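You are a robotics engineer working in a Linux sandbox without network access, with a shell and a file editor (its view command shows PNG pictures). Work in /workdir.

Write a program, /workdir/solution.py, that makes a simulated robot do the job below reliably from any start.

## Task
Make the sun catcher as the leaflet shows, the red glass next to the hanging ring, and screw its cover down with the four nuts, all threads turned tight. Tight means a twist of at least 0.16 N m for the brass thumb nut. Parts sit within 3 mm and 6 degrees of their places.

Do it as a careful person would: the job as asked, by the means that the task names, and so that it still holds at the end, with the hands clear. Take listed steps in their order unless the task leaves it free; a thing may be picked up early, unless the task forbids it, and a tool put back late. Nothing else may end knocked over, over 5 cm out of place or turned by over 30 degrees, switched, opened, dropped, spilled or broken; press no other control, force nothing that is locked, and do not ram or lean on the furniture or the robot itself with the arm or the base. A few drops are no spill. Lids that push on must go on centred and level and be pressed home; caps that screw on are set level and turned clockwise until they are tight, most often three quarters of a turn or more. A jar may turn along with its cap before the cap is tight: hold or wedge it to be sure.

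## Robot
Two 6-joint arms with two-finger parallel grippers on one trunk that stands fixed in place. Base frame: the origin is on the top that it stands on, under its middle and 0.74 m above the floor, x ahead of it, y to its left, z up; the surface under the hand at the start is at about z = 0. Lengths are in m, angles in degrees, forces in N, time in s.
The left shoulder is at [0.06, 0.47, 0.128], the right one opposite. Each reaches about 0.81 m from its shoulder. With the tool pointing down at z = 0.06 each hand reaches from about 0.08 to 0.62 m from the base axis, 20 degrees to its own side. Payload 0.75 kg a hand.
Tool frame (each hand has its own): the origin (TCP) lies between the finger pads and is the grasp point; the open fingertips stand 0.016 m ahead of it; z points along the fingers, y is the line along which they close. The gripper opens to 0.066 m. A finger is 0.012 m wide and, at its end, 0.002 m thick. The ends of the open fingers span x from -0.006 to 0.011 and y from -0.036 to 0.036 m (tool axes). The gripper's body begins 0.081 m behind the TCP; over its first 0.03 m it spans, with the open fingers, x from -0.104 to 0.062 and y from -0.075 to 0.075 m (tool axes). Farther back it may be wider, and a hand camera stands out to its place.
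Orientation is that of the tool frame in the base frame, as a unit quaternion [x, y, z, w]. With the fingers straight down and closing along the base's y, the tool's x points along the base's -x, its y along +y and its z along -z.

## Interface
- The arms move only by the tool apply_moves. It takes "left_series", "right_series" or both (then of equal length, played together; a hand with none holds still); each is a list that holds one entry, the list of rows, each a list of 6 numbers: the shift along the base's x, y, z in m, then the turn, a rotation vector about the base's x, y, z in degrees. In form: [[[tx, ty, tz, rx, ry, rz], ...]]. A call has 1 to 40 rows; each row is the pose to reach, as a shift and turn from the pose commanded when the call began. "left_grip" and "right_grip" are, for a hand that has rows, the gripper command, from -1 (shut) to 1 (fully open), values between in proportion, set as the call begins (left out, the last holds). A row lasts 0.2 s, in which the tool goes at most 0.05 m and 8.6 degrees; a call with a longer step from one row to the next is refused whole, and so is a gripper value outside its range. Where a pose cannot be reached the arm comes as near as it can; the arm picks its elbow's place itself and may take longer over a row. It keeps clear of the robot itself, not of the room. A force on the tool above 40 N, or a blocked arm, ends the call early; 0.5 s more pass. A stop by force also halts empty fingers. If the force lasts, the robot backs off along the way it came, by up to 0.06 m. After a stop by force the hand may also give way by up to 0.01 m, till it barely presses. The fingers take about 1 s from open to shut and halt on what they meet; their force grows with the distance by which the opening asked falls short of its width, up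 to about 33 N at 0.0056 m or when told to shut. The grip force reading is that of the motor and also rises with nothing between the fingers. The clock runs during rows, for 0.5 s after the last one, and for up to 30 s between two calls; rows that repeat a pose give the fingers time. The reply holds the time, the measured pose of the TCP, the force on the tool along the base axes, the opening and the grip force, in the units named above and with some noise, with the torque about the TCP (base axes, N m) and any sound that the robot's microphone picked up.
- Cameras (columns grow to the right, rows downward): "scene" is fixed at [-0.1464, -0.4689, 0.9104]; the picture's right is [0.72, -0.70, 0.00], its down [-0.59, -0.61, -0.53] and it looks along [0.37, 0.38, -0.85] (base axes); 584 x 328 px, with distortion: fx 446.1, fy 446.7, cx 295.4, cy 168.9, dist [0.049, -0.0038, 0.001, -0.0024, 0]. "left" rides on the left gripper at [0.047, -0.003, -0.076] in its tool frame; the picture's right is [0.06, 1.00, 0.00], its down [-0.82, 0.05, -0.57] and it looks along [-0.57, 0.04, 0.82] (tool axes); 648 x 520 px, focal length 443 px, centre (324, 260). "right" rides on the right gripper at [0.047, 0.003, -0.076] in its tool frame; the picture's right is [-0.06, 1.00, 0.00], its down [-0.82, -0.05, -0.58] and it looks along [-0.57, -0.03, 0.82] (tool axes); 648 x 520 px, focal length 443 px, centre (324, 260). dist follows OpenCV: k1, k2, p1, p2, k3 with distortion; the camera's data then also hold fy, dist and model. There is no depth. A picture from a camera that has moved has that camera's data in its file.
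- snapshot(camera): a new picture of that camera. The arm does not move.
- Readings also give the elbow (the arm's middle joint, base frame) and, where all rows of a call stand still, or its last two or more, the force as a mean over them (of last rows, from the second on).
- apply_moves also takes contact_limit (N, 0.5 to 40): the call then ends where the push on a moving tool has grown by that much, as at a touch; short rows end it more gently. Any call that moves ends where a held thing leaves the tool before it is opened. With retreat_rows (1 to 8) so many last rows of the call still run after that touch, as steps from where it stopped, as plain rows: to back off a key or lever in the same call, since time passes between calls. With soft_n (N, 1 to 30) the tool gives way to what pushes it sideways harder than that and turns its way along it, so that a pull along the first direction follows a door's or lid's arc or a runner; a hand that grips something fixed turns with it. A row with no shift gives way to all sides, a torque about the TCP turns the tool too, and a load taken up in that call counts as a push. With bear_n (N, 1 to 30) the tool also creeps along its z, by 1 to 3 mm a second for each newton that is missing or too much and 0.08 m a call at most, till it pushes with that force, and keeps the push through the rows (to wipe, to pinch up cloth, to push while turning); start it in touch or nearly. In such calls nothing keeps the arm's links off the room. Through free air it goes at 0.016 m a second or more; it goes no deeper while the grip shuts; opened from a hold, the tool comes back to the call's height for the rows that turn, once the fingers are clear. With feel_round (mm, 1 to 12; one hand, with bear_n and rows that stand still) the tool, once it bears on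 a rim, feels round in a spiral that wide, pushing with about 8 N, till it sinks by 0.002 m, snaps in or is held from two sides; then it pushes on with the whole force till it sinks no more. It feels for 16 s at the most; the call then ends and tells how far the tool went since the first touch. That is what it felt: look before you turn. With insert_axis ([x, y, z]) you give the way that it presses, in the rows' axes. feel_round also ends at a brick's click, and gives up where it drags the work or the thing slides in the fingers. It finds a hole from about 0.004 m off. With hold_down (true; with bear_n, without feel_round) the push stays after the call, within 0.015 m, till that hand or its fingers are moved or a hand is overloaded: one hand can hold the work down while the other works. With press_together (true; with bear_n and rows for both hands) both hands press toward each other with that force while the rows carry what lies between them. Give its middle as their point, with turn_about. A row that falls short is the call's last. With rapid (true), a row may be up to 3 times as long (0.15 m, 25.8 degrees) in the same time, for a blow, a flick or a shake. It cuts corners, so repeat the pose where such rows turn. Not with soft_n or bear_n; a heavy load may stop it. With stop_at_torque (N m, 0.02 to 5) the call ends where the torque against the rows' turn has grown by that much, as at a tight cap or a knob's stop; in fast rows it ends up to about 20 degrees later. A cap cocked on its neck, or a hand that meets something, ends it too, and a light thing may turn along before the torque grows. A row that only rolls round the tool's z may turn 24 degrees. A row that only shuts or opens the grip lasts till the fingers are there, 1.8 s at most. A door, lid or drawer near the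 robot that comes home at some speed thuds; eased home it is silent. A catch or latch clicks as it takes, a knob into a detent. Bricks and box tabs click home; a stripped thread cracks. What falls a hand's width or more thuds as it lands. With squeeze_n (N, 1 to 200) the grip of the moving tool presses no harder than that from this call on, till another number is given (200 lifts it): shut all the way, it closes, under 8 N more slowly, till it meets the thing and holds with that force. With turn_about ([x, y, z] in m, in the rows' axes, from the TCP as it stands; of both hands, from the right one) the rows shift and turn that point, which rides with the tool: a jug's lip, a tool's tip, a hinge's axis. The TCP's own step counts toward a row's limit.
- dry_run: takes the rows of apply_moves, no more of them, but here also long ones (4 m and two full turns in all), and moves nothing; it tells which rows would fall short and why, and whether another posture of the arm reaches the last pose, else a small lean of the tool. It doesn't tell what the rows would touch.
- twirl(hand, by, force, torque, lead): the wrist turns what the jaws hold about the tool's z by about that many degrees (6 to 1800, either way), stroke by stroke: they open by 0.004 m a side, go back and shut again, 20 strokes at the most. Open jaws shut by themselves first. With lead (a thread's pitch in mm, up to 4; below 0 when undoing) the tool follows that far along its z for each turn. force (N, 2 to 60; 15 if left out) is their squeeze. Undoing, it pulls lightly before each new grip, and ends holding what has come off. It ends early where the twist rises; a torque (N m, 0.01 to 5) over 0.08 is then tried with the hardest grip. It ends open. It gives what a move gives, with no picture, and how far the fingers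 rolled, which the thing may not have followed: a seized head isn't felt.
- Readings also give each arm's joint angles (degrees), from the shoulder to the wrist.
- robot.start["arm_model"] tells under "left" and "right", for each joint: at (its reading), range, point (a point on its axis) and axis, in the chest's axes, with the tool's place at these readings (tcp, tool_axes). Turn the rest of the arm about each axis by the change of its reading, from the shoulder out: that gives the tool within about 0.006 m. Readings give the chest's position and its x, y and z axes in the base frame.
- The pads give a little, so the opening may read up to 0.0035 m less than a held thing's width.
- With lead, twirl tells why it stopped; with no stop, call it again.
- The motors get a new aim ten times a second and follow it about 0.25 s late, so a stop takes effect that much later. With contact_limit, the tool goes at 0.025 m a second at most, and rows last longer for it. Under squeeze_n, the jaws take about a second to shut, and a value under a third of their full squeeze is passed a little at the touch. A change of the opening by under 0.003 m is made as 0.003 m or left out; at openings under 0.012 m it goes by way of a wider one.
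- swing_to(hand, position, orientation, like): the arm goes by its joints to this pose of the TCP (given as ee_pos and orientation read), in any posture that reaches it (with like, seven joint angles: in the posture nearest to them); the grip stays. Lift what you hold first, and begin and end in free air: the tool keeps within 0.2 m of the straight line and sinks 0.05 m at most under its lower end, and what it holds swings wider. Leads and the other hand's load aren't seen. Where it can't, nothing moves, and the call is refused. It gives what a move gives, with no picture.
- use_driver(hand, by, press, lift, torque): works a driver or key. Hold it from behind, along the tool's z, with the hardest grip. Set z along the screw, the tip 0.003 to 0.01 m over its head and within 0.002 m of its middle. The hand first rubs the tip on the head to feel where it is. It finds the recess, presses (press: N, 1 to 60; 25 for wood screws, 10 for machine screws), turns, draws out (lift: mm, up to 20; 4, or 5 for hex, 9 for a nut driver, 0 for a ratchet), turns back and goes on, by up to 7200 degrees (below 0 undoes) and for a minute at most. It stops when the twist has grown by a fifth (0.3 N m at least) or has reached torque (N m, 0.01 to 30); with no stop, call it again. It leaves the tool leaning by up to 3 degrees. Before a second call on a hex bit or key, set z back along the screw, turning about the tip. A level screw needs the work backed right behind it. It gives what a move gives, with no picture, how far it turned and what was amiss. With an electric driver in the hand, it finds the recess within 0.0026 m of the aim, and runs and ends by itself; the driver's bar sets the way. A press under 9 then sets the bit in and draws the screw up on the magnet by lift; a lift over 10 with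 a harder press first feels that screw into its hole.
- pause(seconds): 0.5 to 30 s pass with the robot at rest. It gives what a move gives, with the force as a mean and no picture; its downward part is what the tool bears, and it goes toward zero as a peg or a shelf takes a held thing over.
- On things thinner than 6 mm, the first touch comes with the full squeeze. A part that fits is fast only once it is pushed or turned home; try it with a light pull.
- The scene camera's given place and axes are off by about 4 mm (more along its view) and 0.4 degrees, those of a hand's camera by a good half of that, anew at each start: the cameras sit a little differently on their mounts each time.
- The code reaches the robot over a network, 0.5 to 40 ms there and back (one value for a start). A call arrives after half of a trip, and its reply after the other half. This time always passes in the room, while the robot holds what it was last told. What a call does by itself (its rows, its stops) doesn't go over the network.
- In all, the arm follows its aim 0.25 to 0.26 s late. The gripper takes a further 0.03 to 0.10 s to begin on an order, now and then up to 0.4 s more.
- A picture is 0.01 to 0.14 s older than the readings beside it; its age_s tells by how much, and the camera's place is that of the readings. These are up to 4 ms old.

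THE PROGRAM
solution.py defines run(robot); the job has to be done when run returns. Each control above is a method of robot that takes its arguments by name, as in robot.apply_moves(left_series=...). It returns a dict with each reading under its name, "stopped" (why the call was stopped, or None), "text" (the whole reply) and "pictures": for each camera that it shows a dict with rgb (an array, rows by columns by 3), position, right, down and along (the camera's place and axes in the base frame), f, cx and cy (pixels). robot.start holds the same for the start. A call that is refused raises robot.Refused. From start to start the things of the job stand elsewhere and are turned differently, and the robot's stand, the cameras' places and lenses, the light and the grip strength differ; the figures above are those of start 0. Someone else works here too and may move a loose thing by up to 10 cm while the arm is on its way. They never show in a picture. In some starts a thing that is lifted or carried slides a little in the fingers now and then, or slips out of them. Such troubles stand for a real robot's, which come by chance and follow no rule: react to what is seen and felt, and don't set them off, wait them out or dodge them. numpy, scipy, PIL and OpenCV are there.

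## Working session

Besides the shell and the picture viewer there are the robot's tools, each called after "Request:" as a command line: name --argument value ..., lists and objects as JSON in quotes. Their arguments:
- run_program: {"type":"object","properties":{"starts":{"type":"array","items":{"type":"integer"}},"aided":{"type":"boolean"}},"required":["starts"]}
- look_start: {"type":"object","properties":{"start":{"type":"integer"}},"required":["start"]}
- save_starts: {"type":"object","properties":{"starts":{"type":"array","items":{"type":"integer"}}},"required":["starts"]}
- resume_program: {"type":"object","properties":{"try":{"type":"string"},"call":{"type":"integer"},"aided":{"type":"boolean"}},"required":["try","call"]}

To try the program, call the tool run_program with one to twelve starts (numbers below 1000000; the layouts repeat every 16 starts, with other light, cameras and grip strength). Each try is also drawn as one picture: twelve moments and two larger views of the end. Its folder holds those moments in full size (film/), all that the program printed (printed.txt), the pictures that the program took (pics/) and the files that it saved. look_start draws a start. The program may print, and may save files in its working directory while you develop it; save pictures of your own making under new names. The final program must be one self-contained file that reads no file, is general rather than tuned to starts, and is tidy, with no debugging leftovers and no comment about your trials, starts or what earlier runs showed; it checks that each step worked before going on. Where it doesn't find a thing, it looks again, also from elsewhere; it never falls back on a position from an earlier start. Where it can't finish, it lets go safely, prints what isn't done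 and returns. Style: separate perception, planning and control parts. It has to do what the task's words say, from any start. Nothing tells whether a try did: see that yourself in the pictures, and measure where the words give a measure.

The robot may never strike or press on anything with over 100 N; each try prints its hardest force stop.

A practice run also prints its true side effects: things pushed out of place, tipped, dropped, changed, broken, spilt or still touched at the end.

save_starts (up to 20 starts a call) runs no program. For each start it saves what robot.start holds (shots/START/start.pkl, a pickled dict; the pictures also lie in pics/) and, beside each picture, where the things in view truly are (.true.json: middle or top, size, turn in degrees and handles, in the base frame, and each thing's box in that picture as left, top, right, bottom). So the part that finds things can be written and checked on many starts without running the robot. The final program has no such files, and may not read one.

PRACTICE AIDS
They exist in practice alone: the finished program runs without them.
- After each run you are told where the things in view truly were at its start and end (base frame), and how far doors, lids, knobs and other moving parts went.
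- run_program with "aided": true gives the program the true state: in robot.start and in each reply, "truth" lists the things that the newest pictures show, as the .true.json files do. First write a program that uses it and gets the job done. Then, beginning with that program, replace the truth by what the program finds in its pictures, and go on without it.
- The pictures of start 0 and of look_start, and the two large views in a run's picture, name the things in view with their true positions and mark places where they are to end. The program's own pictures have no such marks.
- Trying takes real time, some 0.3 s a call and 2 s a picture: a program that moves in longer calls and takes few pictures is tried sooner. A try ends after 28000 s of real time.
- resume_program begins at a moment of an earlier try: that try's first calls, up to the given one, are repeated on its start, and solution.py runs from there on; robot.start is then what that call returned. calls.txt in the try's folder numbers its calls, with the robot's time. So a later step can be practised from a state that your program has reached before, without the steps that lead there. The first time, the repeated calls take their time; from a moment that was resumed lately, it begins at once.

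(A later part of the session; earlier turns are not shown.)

Request:
run_program --starts '[6,7,8,9,10,11,12,13,14,15,16,18]' --aided true

```text
start 6: the program ran to its end; ended at 1442 s after 966 calls; force stops 0; side effects: none; picture: runs/021_start6/film.png
truly, at the start (base frame, m): round pocket frame middle [0.332, -0.031, 0.02], turned -85.0 degrees; amber glass sun middle [0.335, -0.37, 0.017], turned -80.0 degrees; orange glass wedge middle [0.322, -0.178, 0.013], turned -144.0 degrees; red glass wedge middle [0.444, -0.392, 0.017], turned 135.0 degrees; red glass wedge middle [0.063, -0.232, 0.009], turned -143.0 degrees; orange glass wedge middle [0.419, -0.3, 0.017], turned -2.0 degrees; green glass wedge middle [0.229, -0.21, 0.017], turned -179.0 degrees; blue glass wedge middle [0.335, -0.3, 0.017], turned 168.0 degrees; blue glass wedge middle [0.276, -0.325, 0.017], turned -169.0 degrees; green glass wedge middle [0.439, -0.212, 0.017], turned 36.0 degrees; fretted cover middle [0.384, 0.241, 0.023], turned -91.0 degrees; brass thumb nut middle [0.129, 0.152, 0.007], turned 159.0 degrees; brass thumb nut middle [0.186, 0.153, 0.007], turned 167.0 degrees; fretwork board middle [0.356, 0.241, 0.01], turned -91.0 degrees; slab glass board middle [0.335, -0.3, 0.004], turned -90.0 degrees; sun catcher leaflet middle [0.631, -0.024, 0.133], turned -92.0 degrees
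truly, at the end (base frame, m): round pocket frame middle [0.318, -0.03, 0.02], turned -92.0 degrees; amber glass sun middle [0.307, -0.03, 0.012], turned -116.0 degrees; orange glass wedge middle [0.329, 0.017, 0.012], turned 65.0 degrees; red glass wedge middle [0.355, -0.051, 0.012], turned -25.0 degrees; red glass wedge middle [0.356, -0.012, 0.012], turned 20.0 degrees; orange glass wedge middle [0.326, -0.077, 0.012], turned -70.0 degrees; green glass wedge middle [0.29, 0.018, 0.012], turned 110.0 degrees; blue glass wedge middle [0.26, -0.047, 0.012], turned -160.0 degrees; blue glass wedge middle [0.261, -0.008, 0.012], turned 156.0 degrees; green glass wedge middle [0.287, -0.076, 0.012], turned -115.0 degrees; fretted cover middle [0.307, -0.029, 0.024], turned -92.0 degrees; brass thumb nut middle [0.364, -0.09, 0.033], turned -9.0 degrees; brass thumb nut middle [0.251, 0.031, 0.033], turned 29.0 degrees; brass thumb nut middle [0.247, -0.086, 0.034], turned 25.0 degrees; brass thumb nut middle [0.369, 0.027, 0.033], turned 126.0 degrees; slab glass board middle [0.335, -0.3, 0.004], turned -90.0 degrees
put the nut on stud 3: the left arm cannot reach [ 0.26 -0.09  0.06]
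The sun catcher is assembled and its nuts are tight.

start 7: the program ran to its end; ended at 3961 s after 3179 calls; force stops 0; side effects: none; picture: runs/021_start7/film.png
truly, at the start (base frame, m): round pocket frame middle [0.306, -0.039, 0.02], turned -169.0 degrees; amber glass sun middle [0.272, -0.397, 0.017], turned 34.0 degrees; orange glass wedge middle [0.356, -0.281, 0.017], turned -88.0 degrees; red glass wedge middle [0.427, -0.288, 0.013], turned -5.0 degrees; red glass wedge middle [0.063, -0.249, 0.009], turned 43.0 degrees; orange glass wedge middle [0.406, -0.414, 0.015], turned -106.0 degrees; green glass wedge middle [0.143, -0.194, 0.013], turned -39.0 degrees; blue glass wedge middle [0.285, -0.3, 0.017], turned 168.0 degrees; blue glass wedge middle [0.203, -0.356, 0.017], turned 172.0 degrees; green glass wedge middle [0.405, -0.218, 0.017], turned -18.0 degrees; fretted cover middle [0.313, 0.21, 0.023], turned -90.0 degrees; brass thumb nut middle [0.052, 0.283, 0.007], turned -65.0 degrees; brass thumb nut middle [0.098, 0.26, 0.007], turned 161.0 degrees; brass thumb nut middle [0.091, 0.161, 0.007], turned 26.0 degrees; brass thumb nut middle [0.177, 0.129, 0.015], turned -90.0 degrees; slab glass board middle [0.285, -0.3, 0.004], turned -90.0 degrees
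truly, at the end (base frame, m): round pocket frame middle [0.314, -0.062, 0.02], turned 163.0 degrees; amber glass sun middle [0.317, -0.052, 0.012], turned 140.0 degrees; orange glass wedge middle [0.357, -0.085, 0.012], turned -39.0 degrees; red glass wedge middle [0.321, -0.104, 0.012], turned -85.0 degrees; red glass wedge middle [0.283, -0.092, 0.012], turned -130.0 degrees; orange glass wedge middle [0.266, -0.057, 0.012], turned -175.0 degrees; green glass wedge middle [0.277, -0.019, 0.012], turned 140.0 degrees; blue glass wedge middle [0.35, -0.012, 0.012], turned 50.0 degrees; blue glass wedge middle [0.312, 0.0, 0.012], turned 95.0 degrees; green glass wedge middle [0.368, -0.047, 0.012], turned 5.0 degrees; fretted cover middle [0.317, -0.052, 0.024], turned -107.0 degrees; brass thumb nut middle [0.244, -0.091, 0.034], turned -34.0 degrees; brass thumb nut middle [0.391, -0.014, 0.033], turned -89.0 degrees; brass thumb nut middle [0.279, 0.021, 0.033], turned 44.0 degrees; brass thumb nut middle [0.356, -0.126, 0.033], turned 78.0 degrees; slab glass board middle [0.285, -0.3, 0.004], turned -90.0 degrees
tighten the nut on stud 1: the twist stays at 0.12 N m
tighten the nut on stud 1: the twist stays at 0.15 N m
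tighten the nut on stud 3: the twist stays at 0.12 N m
tighten the nut on stud 2: the twist stays at 0.15 N m
tighten the nut on stud 1: the twist stays at 0.14 N m
tighten the nut on stud 1: the twist stays at 0.14 N m
tighten the nut on stud 1: the twist stays at 0.11 N m
tighten the nut on stud 1: the twist stays at 0.07 N m
tighten the nut on stud 1: the twist stays at 0.13 N m
tighten the nut on stud 1: the twist stays at 0.11 N m
tighten the nut on stud 1: the twist stays at 0.15 N m
Giving up at this step: tighten the nut on stud 1
Not done: the nut on stud 1 is not tight

start 8: the program ran to its end; ended at 387 s after 481 calls; force stops 0; side effects: none; picture: runs/021_start8/film.png
truly, at the start (base frame, m): round pocket frame middle [0.348, 0.008, 0.02], turned -86.0 degrees; amber glass sun middle [0.319, -0.357, 0.017], turned -15.0 degrees; orange glass wedge middle [0.323, -0.178, 0.017], turned 46.0 degrees; red glass wedge middle [0.475, -0.352, 0.014], turned 179.0 degrees; red glass wedge middle [0.124, -0.134, 0.009], turned -100.0 degrees; orange glass wedge middle [0.425, -0.277, 0.017], turned -2.0 degrees; green glass wedge middle [0.135, -0.239, 0.009], turned 36.0 degrees; blue glass wedge middle [0.341, -0.277, 0.017], turned 168.0 degrees; blue glass wedge middle [0.161, -0.352, 0.009], turned -131.0 degrees; green glass wedge middle [0.41, -0.174, 0.017], turned -80.0 degrees; fretted cover middle [0.387, 0.251, 0.023], turned -89.0 degrees; brass thumb nut middle [0.175, 0.386, 0.007], turned -60.0 degrees; brass thumb nut middle [0.093, 0.309, 0.007], turned -12.0 degrees; brass thumb nut middle [0.177, 0.218, 0.007], turned -105.0 degrees; brass thumb nut middle [0.253, 0.167, 0.015], turned -89.0 degrees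; fretwork board middle [0.359, 0.25, 0.01], turned -89.0 degrees
truly, at the end (base frame, m): round pocket frame middle [0.35, 0.009, 0.02], turned -86.0 degrees; amber glass sun middle [0.34, 0.008, 0.012], turned -18.0 degrees; orange glass wedge middle [0.356, 0.058, 0.012], turned 72.0 degrees; red glass wedge middle [0.39, -0.007, 0.012], turned -18.0 degrees; red glass wedge middle [0.386, 0.031, 0.012], turned 26.0 degrees; orange glass wedge middle [0.363, -0.038, 0.012], turned -63.0 degrees; green glass wedge middle [0.135, -0.239, 0.009], turned 36.0 degrees; blue glass wedge middle [0.291, 0.024, 0.012], turned 162.0 degrees; blue glass wedge middle [0.154, -0.36, 0.009], turned -132.0 degrees; green glass wedge middle [0.41, -0.174, 0.017], turned -80.0 degrees; fretted cover middle [0.387, 0.251, 0.023], turned -89.0 degrees; brass thumb nut middle [0.175, 0.386, 0.007], turned -60.0 degrees; brass thumb nut middle [0.093, 0.309, 0.007], turned -12.0 degrees; brass thumb nut middle [0.177, 0.218, 0.007], turned -105.0 degrees; brass thumb nut middle [0.253, 0.167, 0.015], turned -89.0 degrees; slab glass board middle [0.341, -0.277, 0.004], turned -90.0 degrees
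put the blue glass in pocket 5: the right arm was stopped: stopped in row 3 (right hand): the held thing left the tool; the commanded pose is now the measured one
put the blue glass in pocket 5: the right hand finds no way there
put the blue glass in pocket 5: the right hand finds no way there
put the blue glass in pocket 5: the right hand finds no way there
put the blue glass in pocket 5: the right hand finds no way there
put the blue glass in pocket 5: the right hand finds no way there
put the blue glass in pocket 5: the right hand finds no way there
Giving up at this step: put the blue glass in pocket 5
Not done: the blue glass in pocket 5 is not in place; the green glass in pocket 3 is not in place; the green glass in pocket 6 is not in place; the cover is not in place; the nut on stud 1 is not in place; the nut on stud 3 is not in place; the nut on stud 2 is not in place; the nut on stud 4 is not in place

start 9: the program ran to its end; ended at 1429 s after 984 calls; force stops 0; side effects: none; picture: runs/021_start9/film.png
truly, at the start (base frame, m): round pocket frame middle [0.286, 0.023, 0.02], turned -86.0 degrees; amber glass sun middle [0.328, -0.363, 0.015], turned -82.0 degrees; orange glass wedge middle [0.337, -0.179, 0.017], turned -13.0 degrees; red glass wedge middle [0.453, -0.353, 0.017], turned 76.0 degrees; red glass wedge middle [0.163, -0.137, 0.009], turned 161.0 degrees; orange glass wedge middle [0.417, -0.253, 0.017], turned -5.0 degrees; green glass wedge middle [0.248, -0.236, 0.017], turned -104.0 degrees; blue glass wedge middle [0.333, -0.249, 0.017], turned 165.0 degrees; blue glass wedge middle [0.203, -0.351, 0.017], turned -133.0 degrees; green glass wedge middle [0.475, -0.24, 0.013], turned 154.0 degrees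; fretted cover middle [0.377, 0.253, 0.023], turned -92.0 degrees; brass thumb nut middle [0.103, 0.269, 0.007], turned -59.0 degrees; brass thumb nut middle [0.122, 0.188, 0.007], turned 15.0 degrees; brass thumb nut middle [0.207, 0.179, 0.008], turned -117.0 degrees; slab glass board middle [0.333, -0.249, 0.004], turned -93.0 degrees; sun catcher leaflet middle [0.615, -0.005, 0.133], turned -91.0 degrees
truly, at the end (base frame, m): round pocket frame middle [0.281, 0.034, 0.02], turned -86.0 degrees; amber glass sun middle [0.271, 0.033, 0.012], turned -109.0 degrees; orange glass wedge middle [0.294, -0.013, 0.012], turned -63.0 degrees; red glass wedge middle [0.32, 0.016, 0.012], turned -19.0 degrees; red glass wedge middle [0.317, 0.056, 0.012], turned 26.0 degrees; orange glass wedge middle [0.288, 0.082, 0.012], turned 72.0 degrees; green glass wedge middle [0.248, 0.079, 0.012], turned 116.0 degrees; blue glass wedge middle [0.223, 0.05, 0.012], turned 161.0 degrees; blue glass wedge middle [0.225, 0.01, 0.012], turned -154.0 degrees; green glass wedge middle [0.255, -0.016, 0.012], turned -109.0 degrees; fretted cover middle [0.271, 0.033, 0.024], turned -86.0 degrees; brass thumb nut middle [0.333, -0.021, 0.033], turned 81.0 degrees; brass thumb nut middle [0.208, 0.088, 0.033], turned -12.0 degrees; brass thumb nut middle [0.216, -0.029, 0.033], turned 66.0 degrees; brass thumb nut middle [0.326, 0.096, 0.033], turned 152.0 degrees; slab glass board middle [0.333, -0.249, 0.004], turned -93.0 degrees
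put the blue glass in pocket 5: the right hand finds no way there
put the blue glass in pocket 5: the right hand finds no way there
The sun catcher is assembled and its nuts are tight.

start 10: the program ran to its end; ended at 2184 s after 1195 calls; force stops 0; side effects: none; picture: runs/021_start10/film.png
truly, at the start (base frame, m): round pocket frame middle [0.342, 0.002, 0.02], turned 167.0 degrees; amber glass sun middle [0.321, -0.356, 0.017], turned 56.0 degrees; orange glass wedge middle [0.337, -0.213, 0.017], turned 94.0 degrees; red glass wedge middle [0.403, -0.325, 0.017], turned -14.0 degrees; red glass wedge middle [0.163, -0.129, 0.009], turned 151.0 degrees; orange glass wedge middle [0.473, -0.284, 0.017], turned -139.0 degrees; green glass wedge middle [0.229, -0.264, 0.017], turned 20.0 degrees; blue glass wedge middle [0.352, -0.275, 0.017], turned 162.0 degrees; blue glass wedge middle [0.193, -0.34, 0.009], turned -91.0 degrees; green glass wedge middle [0.425, -0.202, 0.017], turned -141.0 degrees; fretted cover middle [0.376, 0.254, 0.023], turned -88.0 degrees; brass thumb nut middle [0.233, 0.362, 0.009], turned 142.0 degrees; brass thumb nut middle [0.173, 0.154, 0.007], turned -121.0 degrees; slab glass board middle [0.352, -0.275, 0.004], turned -96.0 degrees; fretwork board middle [0.348, 0.253, 0.01], turned -88.0 degrees; sun catcher leaflet middle [0.622, 0.067, 0.133], turned -91.0 degrees
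truly, at the end (base frame, m): round pocket frame middle [0.335, 0.007, 0.02], turned 163.0 degrees; amber glass sun middle [0.339, 0.017, 0.012], turned 4.0 degrees; orange glass wedge middle [0.378, -0.016, 0.012], turned -40.0 degrees; red glass wedge middle [0.305, -0.022, 0.012], turned -131.0 degrees; red glass wedge middle [0.343, -0.034, 0.012], turned -86.0 degrees; orange glass wedge middle [0.287, 0.013, 0.012], turned -175.0 degrees; green glass wedge middle [0.299, 0.051, 0.012], turned 140.0 degrees; blue glass wedge middle [0.372, 0.057, 0.012], turned 50.0 degrees; blue glass wedge middle [0.334, 0.069, 0.012], turned 95.0 degrees; green glass wedge middle [0.39, 0.021, 0.012], turned 5.0 degrees; fretted cover middle [0.338, 0.017, 0.024], turned -108.0 degrees; brass thumb nut middle [0.412, 0.056, 0.035], turned -153.0 degrees; brass thumb nut middle [0.265, -0.021, 0.035], turned 42.0 degrees; brass thumb nut middle [0.3, 0.091, 0.034], turned 4.0 degrees; brass thumb nut middle [0.377, -0.056, 0.034], turned 149.0 degrees; slab glass board middle [0.352, -0.275, 0.004], turned -96.0 degrees
put the nut on stud 3: the left arm was stopped: stopped in row 5 (left hand): the held thing left the tool; the commanded pose is now the measured one
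put the nut on stud 3: the fingers do not get down beside the part
make snug the nut on stud 3: the nut does not come to bear
make snug the nut on stud 3: the nut does not come to bear
make snug the nut on stud 3: the nut does not come to bear
make snug the nut on stud 3: the nut does not come to bear
make snug the nut on stud 3: the nut does not come to bear
make snug the nut on stud 3: the nut does not come to bear
make snug the nut on stud 3: the nut does not come to bear
Giving up at this step: make snug the nut on stud 3
Not done: the nut on stud 1 is not tight; the nut on stud 3 is not tight; the nut on stud 2 is not tight; the nut on stud 4 is not tight

start 11: the program ran to its end; ended at 1610 s after 1075 calls; force stops 0; side effects: none; picture: runs/021_start11/film.png
truly, at the start (base frame, m): round pocket frame middle [0.302, 0.007, 0.02], turned -91.0 degrees; amber glass sun middle [0.324, -0.327, 0.017], turned 168.0 degrees; orange glass wedge middle [0.359, -0.18, 0.017], turned -99.0 degrees; red glass wedge middle [0.442, -0.35, 0.017], turned 47.0 degrees; red glass wedge middle [0.194, -0.173, 0.013], turned 180.0 degrees; orange glass wedge middle [0.483, -0.272, 0.012], turned 151.0 degrees; green glass wedge middle [0.112, -0.202, 0.009], turned -77.0 degrees; blue glass wedge middle [0.396, -0.276, 0.017], turned -64.0 degrees; blue glass wedge middle [0.265, -0.309, 0.017], turned -1.0 degrees; green glass wedge middle [0.421, -0.134, 0.014], turned 85.0 degrees; fretted cover middle [0.36, 0.227, 0.023], turned -90.0 degrees; brass thumb nut middle [0.134, 0.257, 0.007], turned 10.0 degrees; brass thumb nut middle [0.216, 0.16, 0.015], turned -150.0 degrees; brass thumb nut middle [0.165, 0.14, 0.007], turned -36.0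 degrees; slab glass board middle [0.335, -0.25, 0.004], turned -90.0 degrees; fretwork board middle [0.332, 0.227, 0.01], turned -90.0 degrees
truly, at the end (base frame, m): round pocket frame middle [0.292, 0.022, 0.02], turned -101.0 degrees; amber glass sun middle [0.282, 0.024, 0.012], turned 146.0 degrees; orange glass wedge middle [0.311, 0.067, 0.012], turned 57.0 degrees; red glass wedge middle [0.325, -0.004, 0.012], turned -33.0 degrees; red glass wedge middle [0.333, 0.034, 0.012], turned 12.0 degrees; orange glass wedge middle [0.292, -0.026, 0.012], turned -78.0 degrees; green glass wedge middle [0.253, -0.019, 0.012], turned -124.0 degrees; blue glass wedge middle [0.239, 0.052, 0.012], turned 146.0 degrees; blue glass wedge middle [0.231, 0.013, 0.012], turned -169.0 degrees; green glass wedge middle [0.272, 0.074, 0.012], turned 102.0 degrees; fretted cover middle [0.282, 0.025, 0.024], turned -101.0 degrees; brass thumb nut middle [0.328, -0.045, 0.033], turned -59.0 degrees; brass thumb nut middle [0.213, -0.022, 0.033], turned 52.0 degrees; brass thumb nut middle [0.236, 0.093, 0.033], turned -117.0 degrees; brass thumb nut middle [0.351, 0.07, 0.033], turned -129.0 degrees; slab glass board middle [0.335, -0.25, 0.004], turned -90.0 degrees
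The sun catcher is assembled and its nuts are tight.

start 12: the program ran to its end; ended at 379 s after 325 calls; force stops 0; side effects: none; picture: runs/021_start12/film.png
truly, at the start (base frame, m): round pocket frame middle [0.324, 0.028, 0.02], turned -98.0 degrees; amber glass sun middle [0.335, -0.349, 0.017], turned -11.0 degrees; orange glass wedge middle [0.342, -0.173, 0.017], turned 28.0 degrees; red glass wedge middle [0.453, -0.243, 0.017], turned -89.0 degrees; red glass wedge middle [0.104, -0.167, 0.009], turned 129.0 degrees; orange glass wedge middle [0.48, -0.316, 0.009], turned 176.0 degrees; green glass wedge middle [0.241, -0.131, 0.014], turned 113.0 degrees; blue glass wedge middle [0.335, -0.25, 0.017], turned 168.0 degrees; blue glass wedge middle [0.079, -0.342, 0.009], turned 107.0 degrees; green glass wedge middle [0.45, -0.161, 0.017], turned -19.0 degrees; fretted cover middle [0.38, 0.265, 0.023], turned -94.0 degrees; brass thumb nut middle [0.243, 0.367, 0.015], turned 156.0 degrees; brass thumb nut middle [0.076, 0.283, 0.007], turned 142.0 degrees; brass thumb nut middle [0.113, 0.166, 0.007], turned 66.0 degrees; brass thumb nut middle [0.239, 0.193, 0.015], turned -94.0 degrees; slab glass board middle [0.335, -0.25, 0.004], turned -90.0 degrees
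truly, at the end (base frame, m): round pocket frame middle [0.324, 0.028, 0.02], turned -98.0 degrees; amber glass sun middle [0.314, 0.029, 0.012], turned 104.0 degrees; orange glass wedge middle [0.477, -0.082, 0.009], turned 31.0 degrees; red glass wedge middle [0.357, 0.002, 0.012], turned -31.0 degrees; red glass wedge middle [0.363, 0.042, 0.012], turned 14.0 degrees; orange glass wedge middle [0.48, -0.316, 0.009], turned 176.0 degrees; green glass wedge middle [0.242, -0.13, 0.014], turned 115.0 degrees; blue glass wedge middle [0.336, -0.249, 0.017], turned 168.0 degrees; green glass wedge middle [0.452, -0.16, 0.017], turned -19.0 degrees; fretted cover middle [0.38, 0.265, 0.023], turned -94.0 degrees; brass thumb nut middle [0.243, 0.367, 0.015], turned 156.0 degrees; brass thumb nut middle [0.076, 0.283, 0.007], turned 142.0 degrees; brass thumb nut middle [0.113, 0.166, 0.007], turned 66.0 degrees; brass thumb nut middle [0.239, 0.193, 0.015], turned -94.0 degrees; slab glass board middle [0.336, -0.249, 0.004], turned -90.0 degrees; fretwork board middle [0.352, 0.267, 0.01], turned -94.0 degrees
put the red glass in pocket 1: the right arm cannot reach [0.37 0.03 0.03]
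put the orange glass in pocket 2: the fingers did not close on the part's faces
put the orange glass in pocket 2: the fingers did not close on the part's faces
put the orange glass in pocket 2: the fingers did not close on the part's faces
put the orange glass in pocket 2: the fingers did not close on the part's faces
put the orange glass in pocket 2: the fingers did not close on the part's faces
put the orange glass in pocket 2: the fingers did not close on the part's faces
put the orange glass in pocket 2: the fingers did not close on the part's faces
Giving up at this step: put the orange glass in pocket 2
Not done: the orange glass in pocket 2 is not in place; the orange glass in pocket 7 is not in place; the blue glass in pocket 4 is not in place; the blue glass in pocket 5 is not in place; the green glass in pocket 3 is not in place; the green glass in pocket 6 is not in place; the cover is not in place; the nut on stud 1 is not in place; the nut on stud 3 is not in place; the nut on stud 2 is not in place; the nut on stud 4 is not in place

start 13: the program ran to its end; ended at 1773 s after 1263 calls; force stops 0; side effects: none; picture: runs/021_start13/film.png
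truly, at the start (base frame, m): round pocket frame middle [0.29, 0.006, 0.02], turned 178.0 degrees; amber glass sun middle [0.322, -0.364, 0.015], turned -45.0 degrees; orange glass wedge middle [0.311, -0.152, 0.017], turned -131.0 degrees; red glass wedge middle [0.412, -0.369, 0.014], turned -123.0 degrees; red glass wedge middle [0.187, -0.274, 0.012], turned 31.0 degrees; orange glass wedge middle [0.445, -0.242, 0.017], turned -71.0 degrees; green glass wedge middle [0.109, -0.175, 0.009], turned 124.0 degrees; blue glass wedge middle [0.329, -0.222, 0.017], turned -44.0 degrees; blue glass wedge middle [0.08, -0.323, 0.009], turned 122.0 degrees; green glass wedge middle [0.434, -0.187, 0.017], turned -87.0 degrees; fretted cover middle [0.368, 0.251, 0.023], turned -88.0 degrees; brass thumb nut middle [0.221, 0.344, 0.015], turned 32.0 degrees; brass thumb nut middle [0.214, 0.262, 0.015], turned -38.0 degrees; brass thumb nut middle [0.233, 0.22, 0.015], turned -88.0 degrees; brass thumb nut middle [0.105, 0.159, 0.007], turned -89.0 degrees; slab glass board middle [0.335, -0.25, 0.004], turned -90.0 degrees
truly, at the end (base frame, m): round pocket frame middle [0.29, 0.021, 0.02], turned 166.0 degrees; amber glass sun middle [0.293, 0.031, 0.012], turned 53.0 degrees; orange glass wedge middle [0.334, 0.001, 0.012], turned -37.0 degrees; red glass wedge middle [0.261, -0.01, 0.012], turned -127.0 degrees; red glass wedge middle [0.3, -0.02, 0.012], turned -82.0 degrees; orange glass wedge middle [0.242, 0.024, 0.012], turned -172.0 degrees; green glass wedge middle [0.251, 0.062, 0.012], turned 143.0 degrees; blue glass wedge middle [0.323, 0.073, 0.012], turned 53.0 degrees; blue glass wedge middle [0.285, 0.082, 0.012], turned 99.0 degrees; green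 glass wedge middle [0.343, 0.039, 0.012], turned 9.0 degrees; fretted cover middle [0.293, 0.033, 0.024], turned -104.0 degrees; brass thumb nut middle [0.221, -0.011, 0.034], turned 138.0 degrees; brass thumb nut middle [0.364, 0.074, 0.034], turned -104.0 degrees; brass thumb nut middle [0.335, -0.04, 0.033], turned -44.0 degrees; brass thumb nut middle [0.25, 0.103, 0.034], turned 144.0 degrees; slab glass board middle [0.335, -0.25, 0.004], turned -90.0 degrees
put the blue glass in pocket 5: the left arm was stopped: stopped in row 6 (left hand): the held thing left the tool; the commanded pose is now the measured one
The sun catcher is assembled and its nuts are tight.

start 14: the program ran to its end; ended at 1663 s after 1123 calls; force stops 0; side effects: none; picture: runs/021_start14/film.png
truly, at the start (base frame, m): round pocket frame middle [0.262, 0.011, 0.02], turned -94.0 degrees; amber glass sun middle [0.292, -0.347, 0.017], turned -87.0 degrees; orange glass wedge middle [0.281, -0.161, 0.017], turned -11.0 degrees; red glass wedge middle [0.419, -0.325, 0.015], turned 59.0 degrees; red glass wedge middle [0.114, -0.167, 0.009], turned 143.0 degrees; orange glass wedge middle [0.369, -0.25, 0.017], turned -2.0 degrees; green glass wedge middle [0.2, -0.137, 0.015], turned 157.0 degrees; blue glass wedge middle [0.298, -0.286, 0.017], turned -53.0 degrees; blue glass wedge middle [0.201, -0.32, 0.017], turned 5.0 degrees; green glass wedge middle [0.392, -0.141, 0.016], turned 33.0 degrees; fretted cover middle [0.33, 0.248, 0.023], turned -85.0 degrees; brass thumb nut middle [0.067, 0.333, 0.007], turned 47.0 degrees; brass thumb nut middle [0.192, 0.263, 0.015], turned -85.0 degrees; brass thumb nut middle [0.202, 0.156, 0.015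], turned -85.0 degrees; slab glass board middle [0.285, -0.25, 0.004], turned -90.0 degrees; fretwork board middle [0.302, 0.246, 0.01], turned -85.0 degrees
truly, at the end (base frame, m): round pocket frame middle [0.255, 0.013, 0.02], turned -107.0 degrees; amber glass sun middle [0.245, 0.016, 0.012], turned 5.0 degrees; orange glass wedge middle [0.278, 0.055, 0.012], turned 51.0 degrees; red glass wedge middle [0.285, -0.017, 0.012], turned -39.0 degrees; red glass wedge middle [0.296, 0.021, 0.012], turned 6.0 degrees; orange glass wedge middle [0.25, -0.035, 0.012], turned -84.0 degrees; green glass wedge middle [0.212, -0.024, 0.012], turned -130.0 degrees; blue glass wedge middle [0.194, 0.011, 0.012], turned -174.0 degrees; blue glass wedge middle [0.205, 0.049, 0.012], turned 140.0 degrees; green glass wedge middle [0.24, 0.067, 0.012], turned 96.0 degrees; fretted cover middle [0.245, 0.016, 0.024], turned -107.0 degrees; brass thumb nut middle [0.284, -0.057, 0.033], turned 123.0 degrees; brass thumb nut middle [0.206, 0.089, 0.033], turned 161.0 degrees; brass thumb nut middle [0.172, -0.023, 0.033], turned -27.0 degrees; brass thumb nut middle [0.319, 0.055, 0.033], turned 136.0 degrees; fretwork board middle [0.301, 0.247, 0.01], turned -85.0 degrees
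put the blue glass in pocket 5: no such part is to be seen
The sun catcher is assembled and its nuts are tight.

start 15: the program ran to its end; ended at 1387 s after 1101 calls; force stops 0; side effects: none; picture: runs/021_start15/film.png
truly, at the start (base frame, m): round pocket frame middle [0.314, 0.005, 0.02], turned -90.0 degrees; amber glass sun middle [0.381, -0.32, 0.017], turned 90.0 degrees; orange glass wedge middle [0.475, -0.297, 0.012], turned 102.0 degrees; red glass wedge middle [0.288, -0.136, 0.017], turned 109.0 degrees; red glass wedge middle [0.238, -0.212, 0.017], turned -14.0 degrees; orange glass wedge middle [0.413, -0.242, 0.017], turned 1.0 degrees; green glass wedge middle [0.135, -0.112, 0.009], turned 59.0 degrees; blue glass wedge middle [0.329, -0.246, 0.017], turned 171.0 degrees; blue glass wedge middle [0.145, -0.313, 0.009], turned 44.0 degrees; green glass wedge middle [0.448, -0.169, 0.017], turned -80.0 degrees; fretted cover middle [0.382, 0.235, 0.023], turned -98.0 degrees; brass thumb nut middle [0.158, 0.298, 0.007], turned 4.0 degrees; brass thumb nut middle [0.163, 0.215, 0.007], turned -42.0 degrees; brass thumb nut middle [0.127, 0.154, 0.007], turned -120.0 degrees; fretwork board middle [0.354, 0.239, 0.01], turned -98.0 degrees; slab glass board middle [0.329, -0.246, 0.004], turned -87.0 degrees
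truly, at the end (base frame, m): round pocket frame middle [0.292, -0.297, 0.02], turned -102.0 degrees; amber glass sun middle [0.282, -0.295, 0.012], turned -170.0 degrees; orange glass wedge middle [0.291, -0.346, 0.012], turned -80.0 degrees; red glass wedge middle [0.332, -0.286, 0.012], turned 10.0 degrees; red glass wedge middle [0.324, -0.324, 0.012], turned -35.0 degrees; orange glass wedge middle [0.311, -0.253, 0.012], turned 55.0 degrees; green glass wedge middle [0.272, -0.244, 0.012], turned 100.0 degrees; blue glass wedge middle [0.239, -0.266, 0.012], turned 145.0 degrees; blue glass wedge middle [0.231, -0.305, 0.012], turned -170.0 degrees; green glass wedge middle [0.252, -0.337, 0.012], turned -125.0 degrees; fretted cover middle [0.282, -0.295, 0.024], turned -102.0 degrees; brass thumb nut middle [0.237, -0.225, 0.035], turned 13.0 degrees; brass thumb nut middle [0.212, -0.34, 0.035], turned 71.0 degrees; brass thumb nut middle [0.352, -0.25, 0.036], turned 18.0 degrees; fretwork board middle [0.354, 0.239, 0.01], turned -98.0 degrees; slab glass board middle [0.331, -0.495, 0.004], turned -90.0 degrees
put the nut on stud 4: the left hand finds no way there
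put the nut on stud 4: the left hand finds no way there
put the nut on stud 4: the left hand finds no way there
put the nut on stud 4: the left hand finds no way there
put the nut on stud 4: the left hand finds no way there
put the nut on stud 4: the left hand finds no way there
put the nut on stud 4: the left hand finds no way there
Giving up at this step: put the nut on stud 4
Not done: the nut on stud 4 is not in place; the nut on stud 1 is not tight; the nut on stud 3 is not tight; the nut on stud 2 is not tight

start 16: the program ran to its end; ended at 314 s after 274 calls; force stops 0; side effects: sunc pane0 is still touched; picture: runs/021_start16/film.png
truly, at the start (base frame, m): round pocket frame middle [0.208, 0.014, 0.02], turned 0.0 degrees; amber glass sun middle [0.285, -0.32, 0.017], turned -80.0 degrees; orange glass wedge middle [0.294, -0.152, 0.017], turned -37.0 degrees; red glass wedge middle [0.348, -0.32, 0.017], turned -79.0 degrees; red glass wedge middle [0.099, -0.236, 0.009], turned -82.0 degrees; orange glass wedge middle [0.416, -0.26, 0.016], turned -84.0 degrees; green glass wedge middle [0.106, -0.162, 0.009], turned 64.0 degrees; blue glass wedge middle [0.305, -0.243, 0.017], turned -180.0 degrees; blue glass wedge middle [0.152, -0.369, 0.012], turned 136.0 degrees; green glass wedge middle [0.42, -0.32, 0.015], turned -68.0 degrees; fretted cover middle [0.313, 0.26, 0.023], turned -90.0 degrees; brass thumb nut middle [0.079, 0.28, 0.007], turned 77.0 degrees; brass thumb nut middle [0.029, 0.188, 0.007], turned -143.0 degrees; brass thumb nut middle [0.177, 0.179, 0.015], turned -90.0 degrees; slab glass board middle [0.285, -0.25, 0.004], turned -90.0 degrees; sun catcher leaflet middle [0.567, 0.021, 0.133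], turned -89.0 degrees
truly, at the end (base frame, m): round pocket frame middle [0.207, 0.013, 0.02], turned 0.0 degrees; amber glass sun middle [0.207, 0.002, 0.012], turned -113.0 degrees; orange glass wedge middle [0.293, -0.151, 0.056], turned -37.0 degrees; red glass wedge middle [0.227, 0.05, 0.012], turned 67.0 degrees; red glass wedge middle [0.188, 0.049, 0.012], turned 112.0 degrees; green glass wedge middle [0.106, -0.162, 0.009], turned 64.0 degrees; blue glass wedge middle [0.305, -0.243, 0.017], turned -180.0 degrees; blue glass wedge middle [0.152, -0.369, 0.012], turned 136.0 degrees; fretted cover middle [0.313, 0.26, 0.023], turned -90.0 degrees; brass thumb nut middle [0.154, 0.375, 0.008], turned -124.0 degrees; brass thumb nut middle [0.079, 0.28, 0.007], turned 77.0 degrees; brass thumb nut middle [0.029, 0.188, 0.007], turned -143.0 degrees; brass thumb nut middle [0.177, 0.179, 0.015], turned -90.0 degrees; slab glass board middle [0.285, -0.25, 0.004], turned -90.0 degrees; fretwork board middle [0.285, 0.26, 0.01], turned -90.0 degrees; orange t-shirt middle [0.395, 0.494, 0.006], its own corners (two of the hem, then the upper outer ends) [[0.623, 0.417, 0.002], [0.621, 0.421, 0.016], [0.294, 0.498, 0.009], [0.283, 0.516, 0.008]], the middle of its top edge [0.191, 0.578, 0.009], 47% lying open
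put the sun: the right arm was stopped: stopped in row 5 (right hand): the held thing left the tool; the commanded pose is now the measured one
put the sun: no such part is to be seen
put the orange glass in pocket 2: there is no bare place to put the part down
put the orange glass in pocket 2: there is no bare place to put the part down
put the orange glass in pocket 2: there is no bare place to put the part down
put the orange glass in pocket 2: there is no bare place to put the part down
put the orange glass in pocket 2: there is no bare place to put the part down
put the orange glass in pocket 2: there is no bare place to put the part down
put the orange glass in pocket 2: there is no bare place to put the part down
Giving up at this step: put the orange glass in pocket 2
Not done: the orange glass in pocket 2 is not in place; the orange glass in pocket 7 is not in place; the blue glass in pocket 4 is not in place; the blue glass in pocket 5 is not in place; the green glass in pocket 3 is not in place; the green glass in pocket 6 is not in place; the cover is not in place; the nut on stud 1 is not in place; the nut on stud 3 is not in place; the nut on stud 2 is not in place; the nut on stud 4 is not in place

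start 18: the program ran to its end; ended at 292 s after 257 calls; force stops 0; side effects: sunc pane6 is still touched; picture: runs/021_start18/film.png
truly, at the start (base frame, m): round pocket frame middle [0.299, 0.024, 0.02], turned -101.0 degrees; amber glass sun middle [0.302, -0.354, 0.016], turned 31.0 degrees; orange glass wedge middle [0.332, -0.164, 0.017], turned 169.0 degrees; red glass wedge middle [0.423, -0.295, 0.017], turned -152.0 degrees; red glass wedge middle [0.018, -0.186, 0.009], turned 116.0 degrees; orange glass wedge middle [0.39, -0.211, 0.017], turned -155.0 degrees; green glass wedge middle [0.201, -0.135, 0.014], turned 3.0 degrees; blue glass wedge middle [0.345, -0.271, 0.017], turned 89.0 degrees; blue glass wedge middle [0.101, -0.339, 0.009], turned -61.0 degrees; green glass wedge middle [0.428, -0.137, 0.014], turned 57.0 degrees; fretted cover middle [0.366, 0.268, 0.023], turned -91.0 degrees; brass thumb nut middle [0.191, 0.332, 0.007], turned -149.0 degrees; brass thumb nut middle [0.131, 0.309, 0.007], turned -18.0 degrees; brass thumb nut middle [0.23, 0.244, 0.015], turned -91.0 degrees; brass thumb nut middle [0.088, 0.225, 0.007], turned 130.0 degrees; slab glass board middle [0.325, -0.247, 0.004], turned -95.0 degrees
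truly, at the end (base frame, m): round pocket frame middle [0.299, 0.016, 0.02], turned -98.0 degrees; amber glass sun middle [0.289, 0.017, 0.012], turned 14.0 degrees; orange glass wedge middle [0.316, 0.062, 0.012], turned 59.0 degrees; red glass wedge middle [0.333, -0.01, 0.012], turned -31.0 degrees; red glass wedge middle [0.338, 0.03, 0.012], turned 14.0 degrees; orange glass wedge middle [0.301, -0.033, 0.012], turned -76.0 degrees; green glass wedge middle [0.201, -0.135, 0.014], turned 3.0 degrees; blue glass wedge middle [0.345, -0.271, 0.017], turned 89.0 degrees; blue glass wedge middle [0.302, -0.345, 0.066], turned 129.0 degrees; green glass wedge middle [0.428, -0.137, 0.014], turned 57.0 degrees; fretted cover middle [0.366, 0.268, 0.023], turned -91.0 degrees; brass thumb nut middle [0.191, 0.332, 0.007], turned -149.0 degrees; brass thumb nut middle [0.131, 0.309, 0.007], turned -18.0 degrees; brass thumb nut middle [0.23, 0.244, 0.015], turned -91.0 degrees; brass thumb nut middle [0.088, 0.225, 0.007], turned 130.0 degrees; slab glass board middle [0.325, -0.247, 0.004], turned -95.0 degrees
put the blue glass in pocket 4: the frame is no longer where it was
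put the blue glass in pocket 4: there is no bare place to put the part down
put the blue glass in pocket 4: there is no bare place to put the part down
put the blue glass in pocket 4: there is no bare place to put the part down
put the blue glass in pocket 4: there is no bare place to put the part down
put the blue glass in pocket 4: there is no bare place to put the part down
put the blue glass in pocket 4: there is no bare place to put the part down
Giving up at this step: put the blue glass in pocket 4
Not done: the blue glass in pocket 4 is not in place; the blue glass in pocket 5 is not in place; the green glass in pocket 3 is not in place; the green glass in pocket 6 is not in place; the cover is not in place; the nut on stud 1 is not in place; the nut on stud 3 is not in place; the nut on stud 2 is not in place; the nut on stud 4 is not in place
```

```bash
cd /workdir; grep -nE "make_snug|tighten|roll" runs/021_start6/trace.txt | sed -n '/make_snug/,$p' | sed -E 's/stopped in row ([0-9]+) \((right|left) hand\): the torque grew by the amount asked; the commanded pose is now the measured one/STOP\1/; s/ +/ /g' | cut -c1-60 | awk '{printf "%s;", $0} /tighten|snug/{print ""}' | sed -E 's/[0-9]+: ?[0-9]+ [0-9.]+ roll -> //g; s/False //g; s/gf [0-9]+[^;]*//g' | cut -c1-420
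```

```text
670: 704 1021.2 make_snug brass0;
330 q6 164 tw 0.13 ;-330 q6 -164 tw -0.07 ;330 True q6 60 tw -0.15 ;-90 q6 -29 tw -0.16 ;692: 732 1074.0 make_snug brass2;
330 q6 164 tw 0.16 ;-329 q6 -164 tw -0.12 ;330 True q6 52 tw -0.19 ;709: 755 1126.5 make_snug brass1;
330 q6 164 tw 0.16 ;-330 q6 -165 tw -0.12 ;330 True q6 75 tw -0.26 ;726: 776 1177.4 make_snug brass3;
330 q6 165 tw 0.13 ;-330 q6 -164 tw -0.09 ;330 True q6 35 tw -0.22 ;743: 797 1228.5 tighten brass0;
12 q6 12 tw 0.08 ;12 q6 24 tw 0.15 ;12 q6 36 tw 0.12 ;12 q6 47 tw 0.16 ;12 q6 59 tw 0.18 ;12 q6 71 tw 0.14 ;12 q6 83 tw 0.15 ;-83 q6 0 tw -0.16 ;12 q6 11 tw 0.10 ;12 q6 24 tw 0.09 ;12 q6 35 tw 0.11 ;12 q6 47 tw 0.17 ;12 q6 59 tw 0.15 ;12 q6 71 tw 0.18 ;12 q6 83 tw 0.29 ;-84 q6 1 tw -0.09 ;12 q6 11 tw 0.11 ;12 q6 24 tw 0.08 ;12 q6 35 tw 0.14 ;12 q6 46 tw 0.33 ;12 q6 58 tw 0.44 ;12 q6 70 tw 0.44 ;12 q6 82 tw 0.51 ;784:
12 q6 12 tw 0.12 ;12 q6 24 tw 0.10 ;12 q6 36 tw 0.09 ;12 q6 46 tw 0.16 ;12 q6 58 tw 0.47 ;12 q6 70 tw 0.33 ;12 q6 82 tw 0.32 ;799: 861 1305.3 tighten brass1;
12 q6 11 tw 0.11 ;12 q6 23 tw 0.12 ;12 q6 35 tw 0.12 ;12 q6 45 tw 0.31 ;12 q6 57 tw 0.40 ;12 q6 69 tw 0.47 ;12 q6 82 tw 0.32 ;814: 878 1326.7 tighten brass3;
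12 q6 12 tw 0.05 ;12 q6 24 tw 0.09 ;12 q6 36 tw 0.10 ;12 q6 46 tw 0.32 ;12 q6 58 tw 0.33 ;12 q6 70 tw 0.40 ;12 q6 82 tw 0.28 ;829: 895 1349.5 tighten brass0;
12 q6 11 tw 0.13 ;12 q6 23 tw 0.11 ;12 q6 35 tw 0.08 ;12 q6 46 tw 0.34 ;12 q6 58 tw 0.39 ;12 q6 69 tw 0.46 ;12 q6 82 tw 0.37 ;844: 912 1371.0 tighten brass2;
12 q6 11 tw 0.15 ;12 q6 24 tw 0.04 ;12 q6 36 tw 0.03 ;12 q6 47 tw 0.24 ;12 q6 58 tw 0.46 ;12 q6 70 tw 0.28 ;12 q6 82 tw 0.32 ;859: 929 1393.8 tighten brass1;
12 q6 11 tw 0.09 ;12 q6 23 tw 0.13 ;12 q6 35 tw 0.11 ;12 q6 46 tw 0.41 ;12 q6 58 tw 0.20 ;12 q6 69 tw 0.52 ;12 q6 82 tw 0.34 ;875: 946 1415.4 tighten brass3;
12 q6 12 tw 0.10 ;12 q6 24 tw 0.08 ;12 q6 36 tw 0.09 ;12 q6 46 tw 0.45 ;12 q6 58 tw 0.32 ;12 q6 70 tw 0.18 ;12 q6 82 tw 0.50 ;
```

```bash
cd /workdir; cat > dev/nuts.py <<'EOF'
import sys;sys.path.insert(0,'/workdir/dev')
import pickle,numpy as np
name=sys.argv[1];a,b=int(sys.argv[2]),int(sys.argv[3])
st,log=pickle.load(open(f'/workdir/runs/{name}/log.pkl','rb'))
W=lambda x:(x+180)%360-180
def state(o,side):
    T=o.get('truth') or [];p=np.array(o[side+'_ee_pos'])
    N=[t for t in T if 'nut' in t['name']];C=[t for t in T if 'cover' in t['name']]
    if not N or not C: return None
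    n=min(N,key=lambda t:np.linalg.norm(np.array(t['centre'])[:2]-p[:2]))
    return n,C[0]
line='';prev=None
for e in log:
    if e['kind']!='call' or not a<=e['n']<=b or e['name']!='apply_moves': continue
    k=e['args'];o=e['reply'];side='left' if 'left_series' in k else 'right'
    rows=np.array(k[side+'_series'][0]);g=k.get(side+'_grip')
    s=state(o,side)
    if g==-1:
        print(line);n,c=s or ({},{})
        line='%d %s %s gf%.0f w%.1f z%.0f fr%.2f|'%(e['n'],side[0],(np.array(n.get('centre',[0,0,0]))*1e3).round().astype(int),o[side+'_grip_force'],o[side+'_grip_width']*1e3,o[side+'_ee_pos'][2]*1e3,np.mean(fr[-3:]) if 'fr' in dir() else 0);prev=s
    elif abs(rows[-1,5])>8 and np.abs(rows[-1,:2]).max()<1e-4:
        if o[side+'_grip_width']<.03:
            d=''
            if s and prev: d='(%.0f%s)'%(-W(s[0]['yaw']-prev[0]['yaw']-s[1]['yaw']+prev[1]['yaw']),' c%.0f'%-W(s[1]['yaw']-prev[1]['yaw']) if s[1]['yaw']!=prev[1]['yaw'] else '')
            line+=' %s%.2f%s%s'%('[%.0f]'%-rows[-1,5] if abs(rows[-1,5])>13 else '',o[side+'_ft_torque'][2],d,' STOP' if o['stopped'] else '');prev=s
        else: fr=(fr if 'fr' in dir() else [])+[o[side+'_ft_torque'][2]]
print(line)
EOF
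python dev/nuts.py 021_start6 704 970; grep -n "make_snug\|tighten" runs/021_start7/trace.txt | head -12
```

```text
714 l [367  34  35] gf33 w21.6 z48 fr0.00| [329]0.13(-30 c1)
722 l [368  33  34] gf33 w21.6 z46 fr-0.07| [329]-0.15(-132 c-1) STOP
729 l [367  34  33] gf33 w21.4 z48 fr-0.07| [-90]-0.16(-88)
742 r [256 -89  35] gf33 w21.3 z44 fr-0.07| [329]0.16(-32 c1)
752 r [253 -87  34] gf33 w21.4 z44 fr-0.10| [329]-0.19(-144) STOP
765 l [249  29  35] gf33 w21.7 z47 fr-0.10| [329]0.16(-30)
773 l [248  28  34] gf34 w21.7 z48 fr-0.10| [330]-0.26(-118 c1) STOP
786 r [367 -85  35] gf33 w21.6 z46 fr-0.10| [329]0.13(-30 c1)
794 r [365 -86  34] gf33 w21.6 z44 fr-0.11| [329]-0.22(-159) STOP
810 l [365  31  34] gf33 w21.6 z49 fr0.12| 0.16(11) 0.18(11 c1) 0.14(12) 0.15(12)
824 l [366  29  33] gf34 w21.8 z48 fr0.10| 0.17(11) 0.15(13) 0.18(11) 0.29(12)
838 l [366  29  33] gf33 w21.4 z46 fr0.11| 0.33(11) 0.44(11) 0.44(10) 0.51(9)
855 r [247 -86  33] gf33 w21.8 z45 fr0.10| 0.16(-0) 0.47(-0) 0.33(-0) 0.32(-0)
872 l [249  31  33] gf33 w21.6 z49 fr0.12| 0.31(4) 0.40(9) 0.47(8) 0.32(1)
889 r [364 -89  33] gf33 w21.4 z44 fr0.08| 0.32(11) 0.33(12) 0.40(9) 0.28(1)
906 l [367  28  33] gf33 w21.8 z48 fr0.11| 0.34(-0) 0.39(10) 0.46(9) 0.37(5)
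923 r [247 -87  34] gf33 w21.8 z44 fr0.07| 0.24(-0) 0.46(-0) 0.28(-0) 0.32(-0)
940 l [251  31  33] gf33 w21.4 z48 fr0.11| 0.41(1) 0.20(-0) 0.52(-0) 0.34(1)
957 r [364 -91  33] gf33 w21.3 z44 fr0.09| 0.45(6) 0.32(3) 0.18(-0) 0.50(1)
684: 730 1093.0  make_snug brass0
707: 756 1147.9  make_snug brass2
724: 776 1197.1  make_snug brass1
748: 803 1262.1  make_snug brass3
765: 826 1311.2  tighten brass0
925:1007 1516.3  !! tighten the twist stays at 0.12 N m
927:1007 1516.3  tighten brass0
1085:1190 1718.8  !! tighten the twist stays at 0.15 N m
1087:1190 1718.8  tighten brass0
1220:1334 1882.4  tighten brass2
1383:1520 2093.9  !! tighten the twist stays at 0.12 N m
1385:1520 2093.9  tighten brass2
```

```bash
cd /workdir; python dev/nuts.py 021_start7 730 1250 | cut -c1-150; python dev/nuts.py 021_start7 1334 1420 | cut -c1-150
```

```text
736 r [357 -83  35] gf20 w22.0 z44 fr0.00| [330]0.11(-30)
746 r [356 -84  34] gf20 w22.0 z42 fr-0.07| [330]-0.10(-131 c2) STOP
753 r [354 -89  33] gf20 w21.5 z42 fr-0.07| [-90]-0.11(-85)
764 l [229  21  35] gf20 w22.0 z46 fr-0.07| [329]0.11(-31)
773 l [228  21  34] gf20 w22.0 z46 fr-0.07| [329]-0.18(-102 c1) STOP
783 l [346  29  35] gf20 w22.0 z44 fr-0.07| [329]0.16(-31)
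792 l [344  30  34] gf20 w22.0 z46 fr-0.07| [329]0.18(-46)
800 l [345  30  33] gf20 w21.6 z46 fr-0.08| [329]-0.16(29 c-1) STOP
814 r [234 -93  35] gf20 w22.0 z43 fr-0.08| [330]0.11(-31)
823 r [233 -92  34] gf20 w22.0 z42 fr-0.08| [330]-0.22(135 c1) STOP
835 r [349 -86  34] gf20 w21.7 z42 fr0.13| 0.15(13 c-1) 0.16(12) 0.07(10) 0.20(10)
851 r [349 -86  33] gf20 w22.0 z44 fr0.15| 0.22(11 c1) 0.18(6) 0.18(1) 0.34(8)
865 r [349 -87  33] gf20 w22.0 z44 fr0.10| 0.13(-0) 0.32(4) 0.21(2) 0.20(-0)
879 r [349 -86  33] gf20 w21.9 z43 fr0.11| 0.21(-0) 0.32(-0) 0.24(2) 0.17(-0)
894 r [349 -86  33] gf20 w21.8 z43 fr0.13| 0.18(-0) 0.21(-0) 0.27(1) 0.19(-0)
909 r [349 -86  33] gf20 w21.7 z44 fr0.14| 0.18(-0) 0.22(-0) 0.29(1) 0.21(-0)
923 r [349 -86  33] gf20 w21.6 z42 fr0.12| 0.27(-0) 0.15(-0) 0.32(1) 0.23(2)
939 r [349 -85  33] gf20 w21.6 z41 fr0.12| 0.26(10) 0.23(12) 0.23(12) 0.30(11)
956 r [350 -84  33] gf20 w22.0 z44 fr0.12| 0.21(-0) 0.23(-0) 0.18(-0) 0.43(-0)
970 r [350 -84  33] gf20 w22.0 z42 fr0.13| 0.18(-0) 0.26(-0) 0.20(-0) 0.25(3)
985 r [351 -82  33] gf20 w22.0 z44 fr0.13| 0.15(-0) 0.32(-0) 0.21(-0) 0.24(-0)
1001 r [351 -82  33] gf20 w22.0 z45 fr0.13| 0.17(-0) 0.28(-0) 0.19(-0) 0.29(-0)
1016 r [350 -82  33] gf20 w21.6 z42 fr0.16| 0.30(-0) 0.21(-0) 0.31(1) 0.28(11)
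1031 r [351 -82  33] gf20 w22.0 z42 fr0.15| 0.19(-0) 0.28(-0) 0.17(-0) 0.25(1)
1047 r [351 -82  33] gf20 w22.0 z44 fr0.14| 0.18(-0) 0.26(-0) 0.15(-0) 0.31(-0)
1063 r [351 -82  33] gf20 w22.0 z45 fr0.12| 0.21(-0) 0.27(1) 0.16(-0) 0.21(-0)
1079 r [351 -82  33] gf20 w22.0 z45 fr0.12| 0.17(-0) 0.33(-0) 0.21(-0) 0.36(-0)
1093 r [351 -83  33] gf20 w22.0 z43 fr0.13| 0.21(-0) 0.37(-0) 0.21(-0) 0.27(-0)
1108 r [351 -83  33] gf20 w22.0 z43 fr0.13| 0.17(-0) 0.29(-0) 0.14(-0) 0.32(-0)
1124 r [350 -84  33] gf20 w22.0 z43 fr0.12| 0.17(-1 c1) 0.28(-0) 0.20(-0) 0.27(-0)
1140 r [349 -86  33] gf20 w22.0 z42 fr0.12| 0.18(-0) 0.34(-0) 0.23(-0) 0.23(-0)
1155 r [348 -87  33] gf20 w22.0 z43 fr0.12| 0.12(-0) 0.26(-0) 0.21(-0) 0.25(-0)
1170 r [348 -87  33] gf20 w22.0 z43 fr0.12| 0.17(-0) 0.34(-0) 0.26(-0) 0.23(-0)
1184 r [348 -87  33] gf20 w22.0 z42 fr0.12| 0.15(-0) 0.31(3) 0.26(10) 0.29(4)
1199 r [348 -88  33] gf20 w21.6 z43 fr0.13| 0.34(-0) 0.21(-0) 0.24(-0) 0.21(1)
1214 r [349 -88  33] gf20 w21.6 z43 fr0.13| 0.27(1) 0.17(-0) 0.26(-0) 0.25(-0)
1228 r [349 -88  33] gf20 w21.6 z43 fr0.14| 0.34(-0) 0.15(-0) 0.25(-0) 0.22(-0)
1242 r [348 -89  33] gf20 w21.6 z42 fr0.11| 0.33(-1 c1) 0.17(-0) 0.23(1 c-1) 0.22(-0)

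1345 l [229  25  33] gf20 w22.0 z45 fr0.06| 0.22(-0) 0.25(-0) 0.12(-0) 0.30(-0)
1362 l [229  25  33] gf20 w22.0 z47 fr0.10| 0.25(-0) 0.24(-0) 0.14(-0) 0.33(-0)
1378 l [231  25  33] gf20 w22.0 z47 fr0.08| 0.20(-0) 0.25(-0) 0.16(-0) 0.33(-0)
1392 l [231  25  33] gf20 w22.0 z44 fr0.11| 0.12(-0) 0.33(-0) 0.18(-0) 0.18(-0)
1407 l [231  25  33] gf20 w22.0 z45 fr0.12| 0.17(-0) 0.29(-0) 0.10(-0) 0.28(-0)
```

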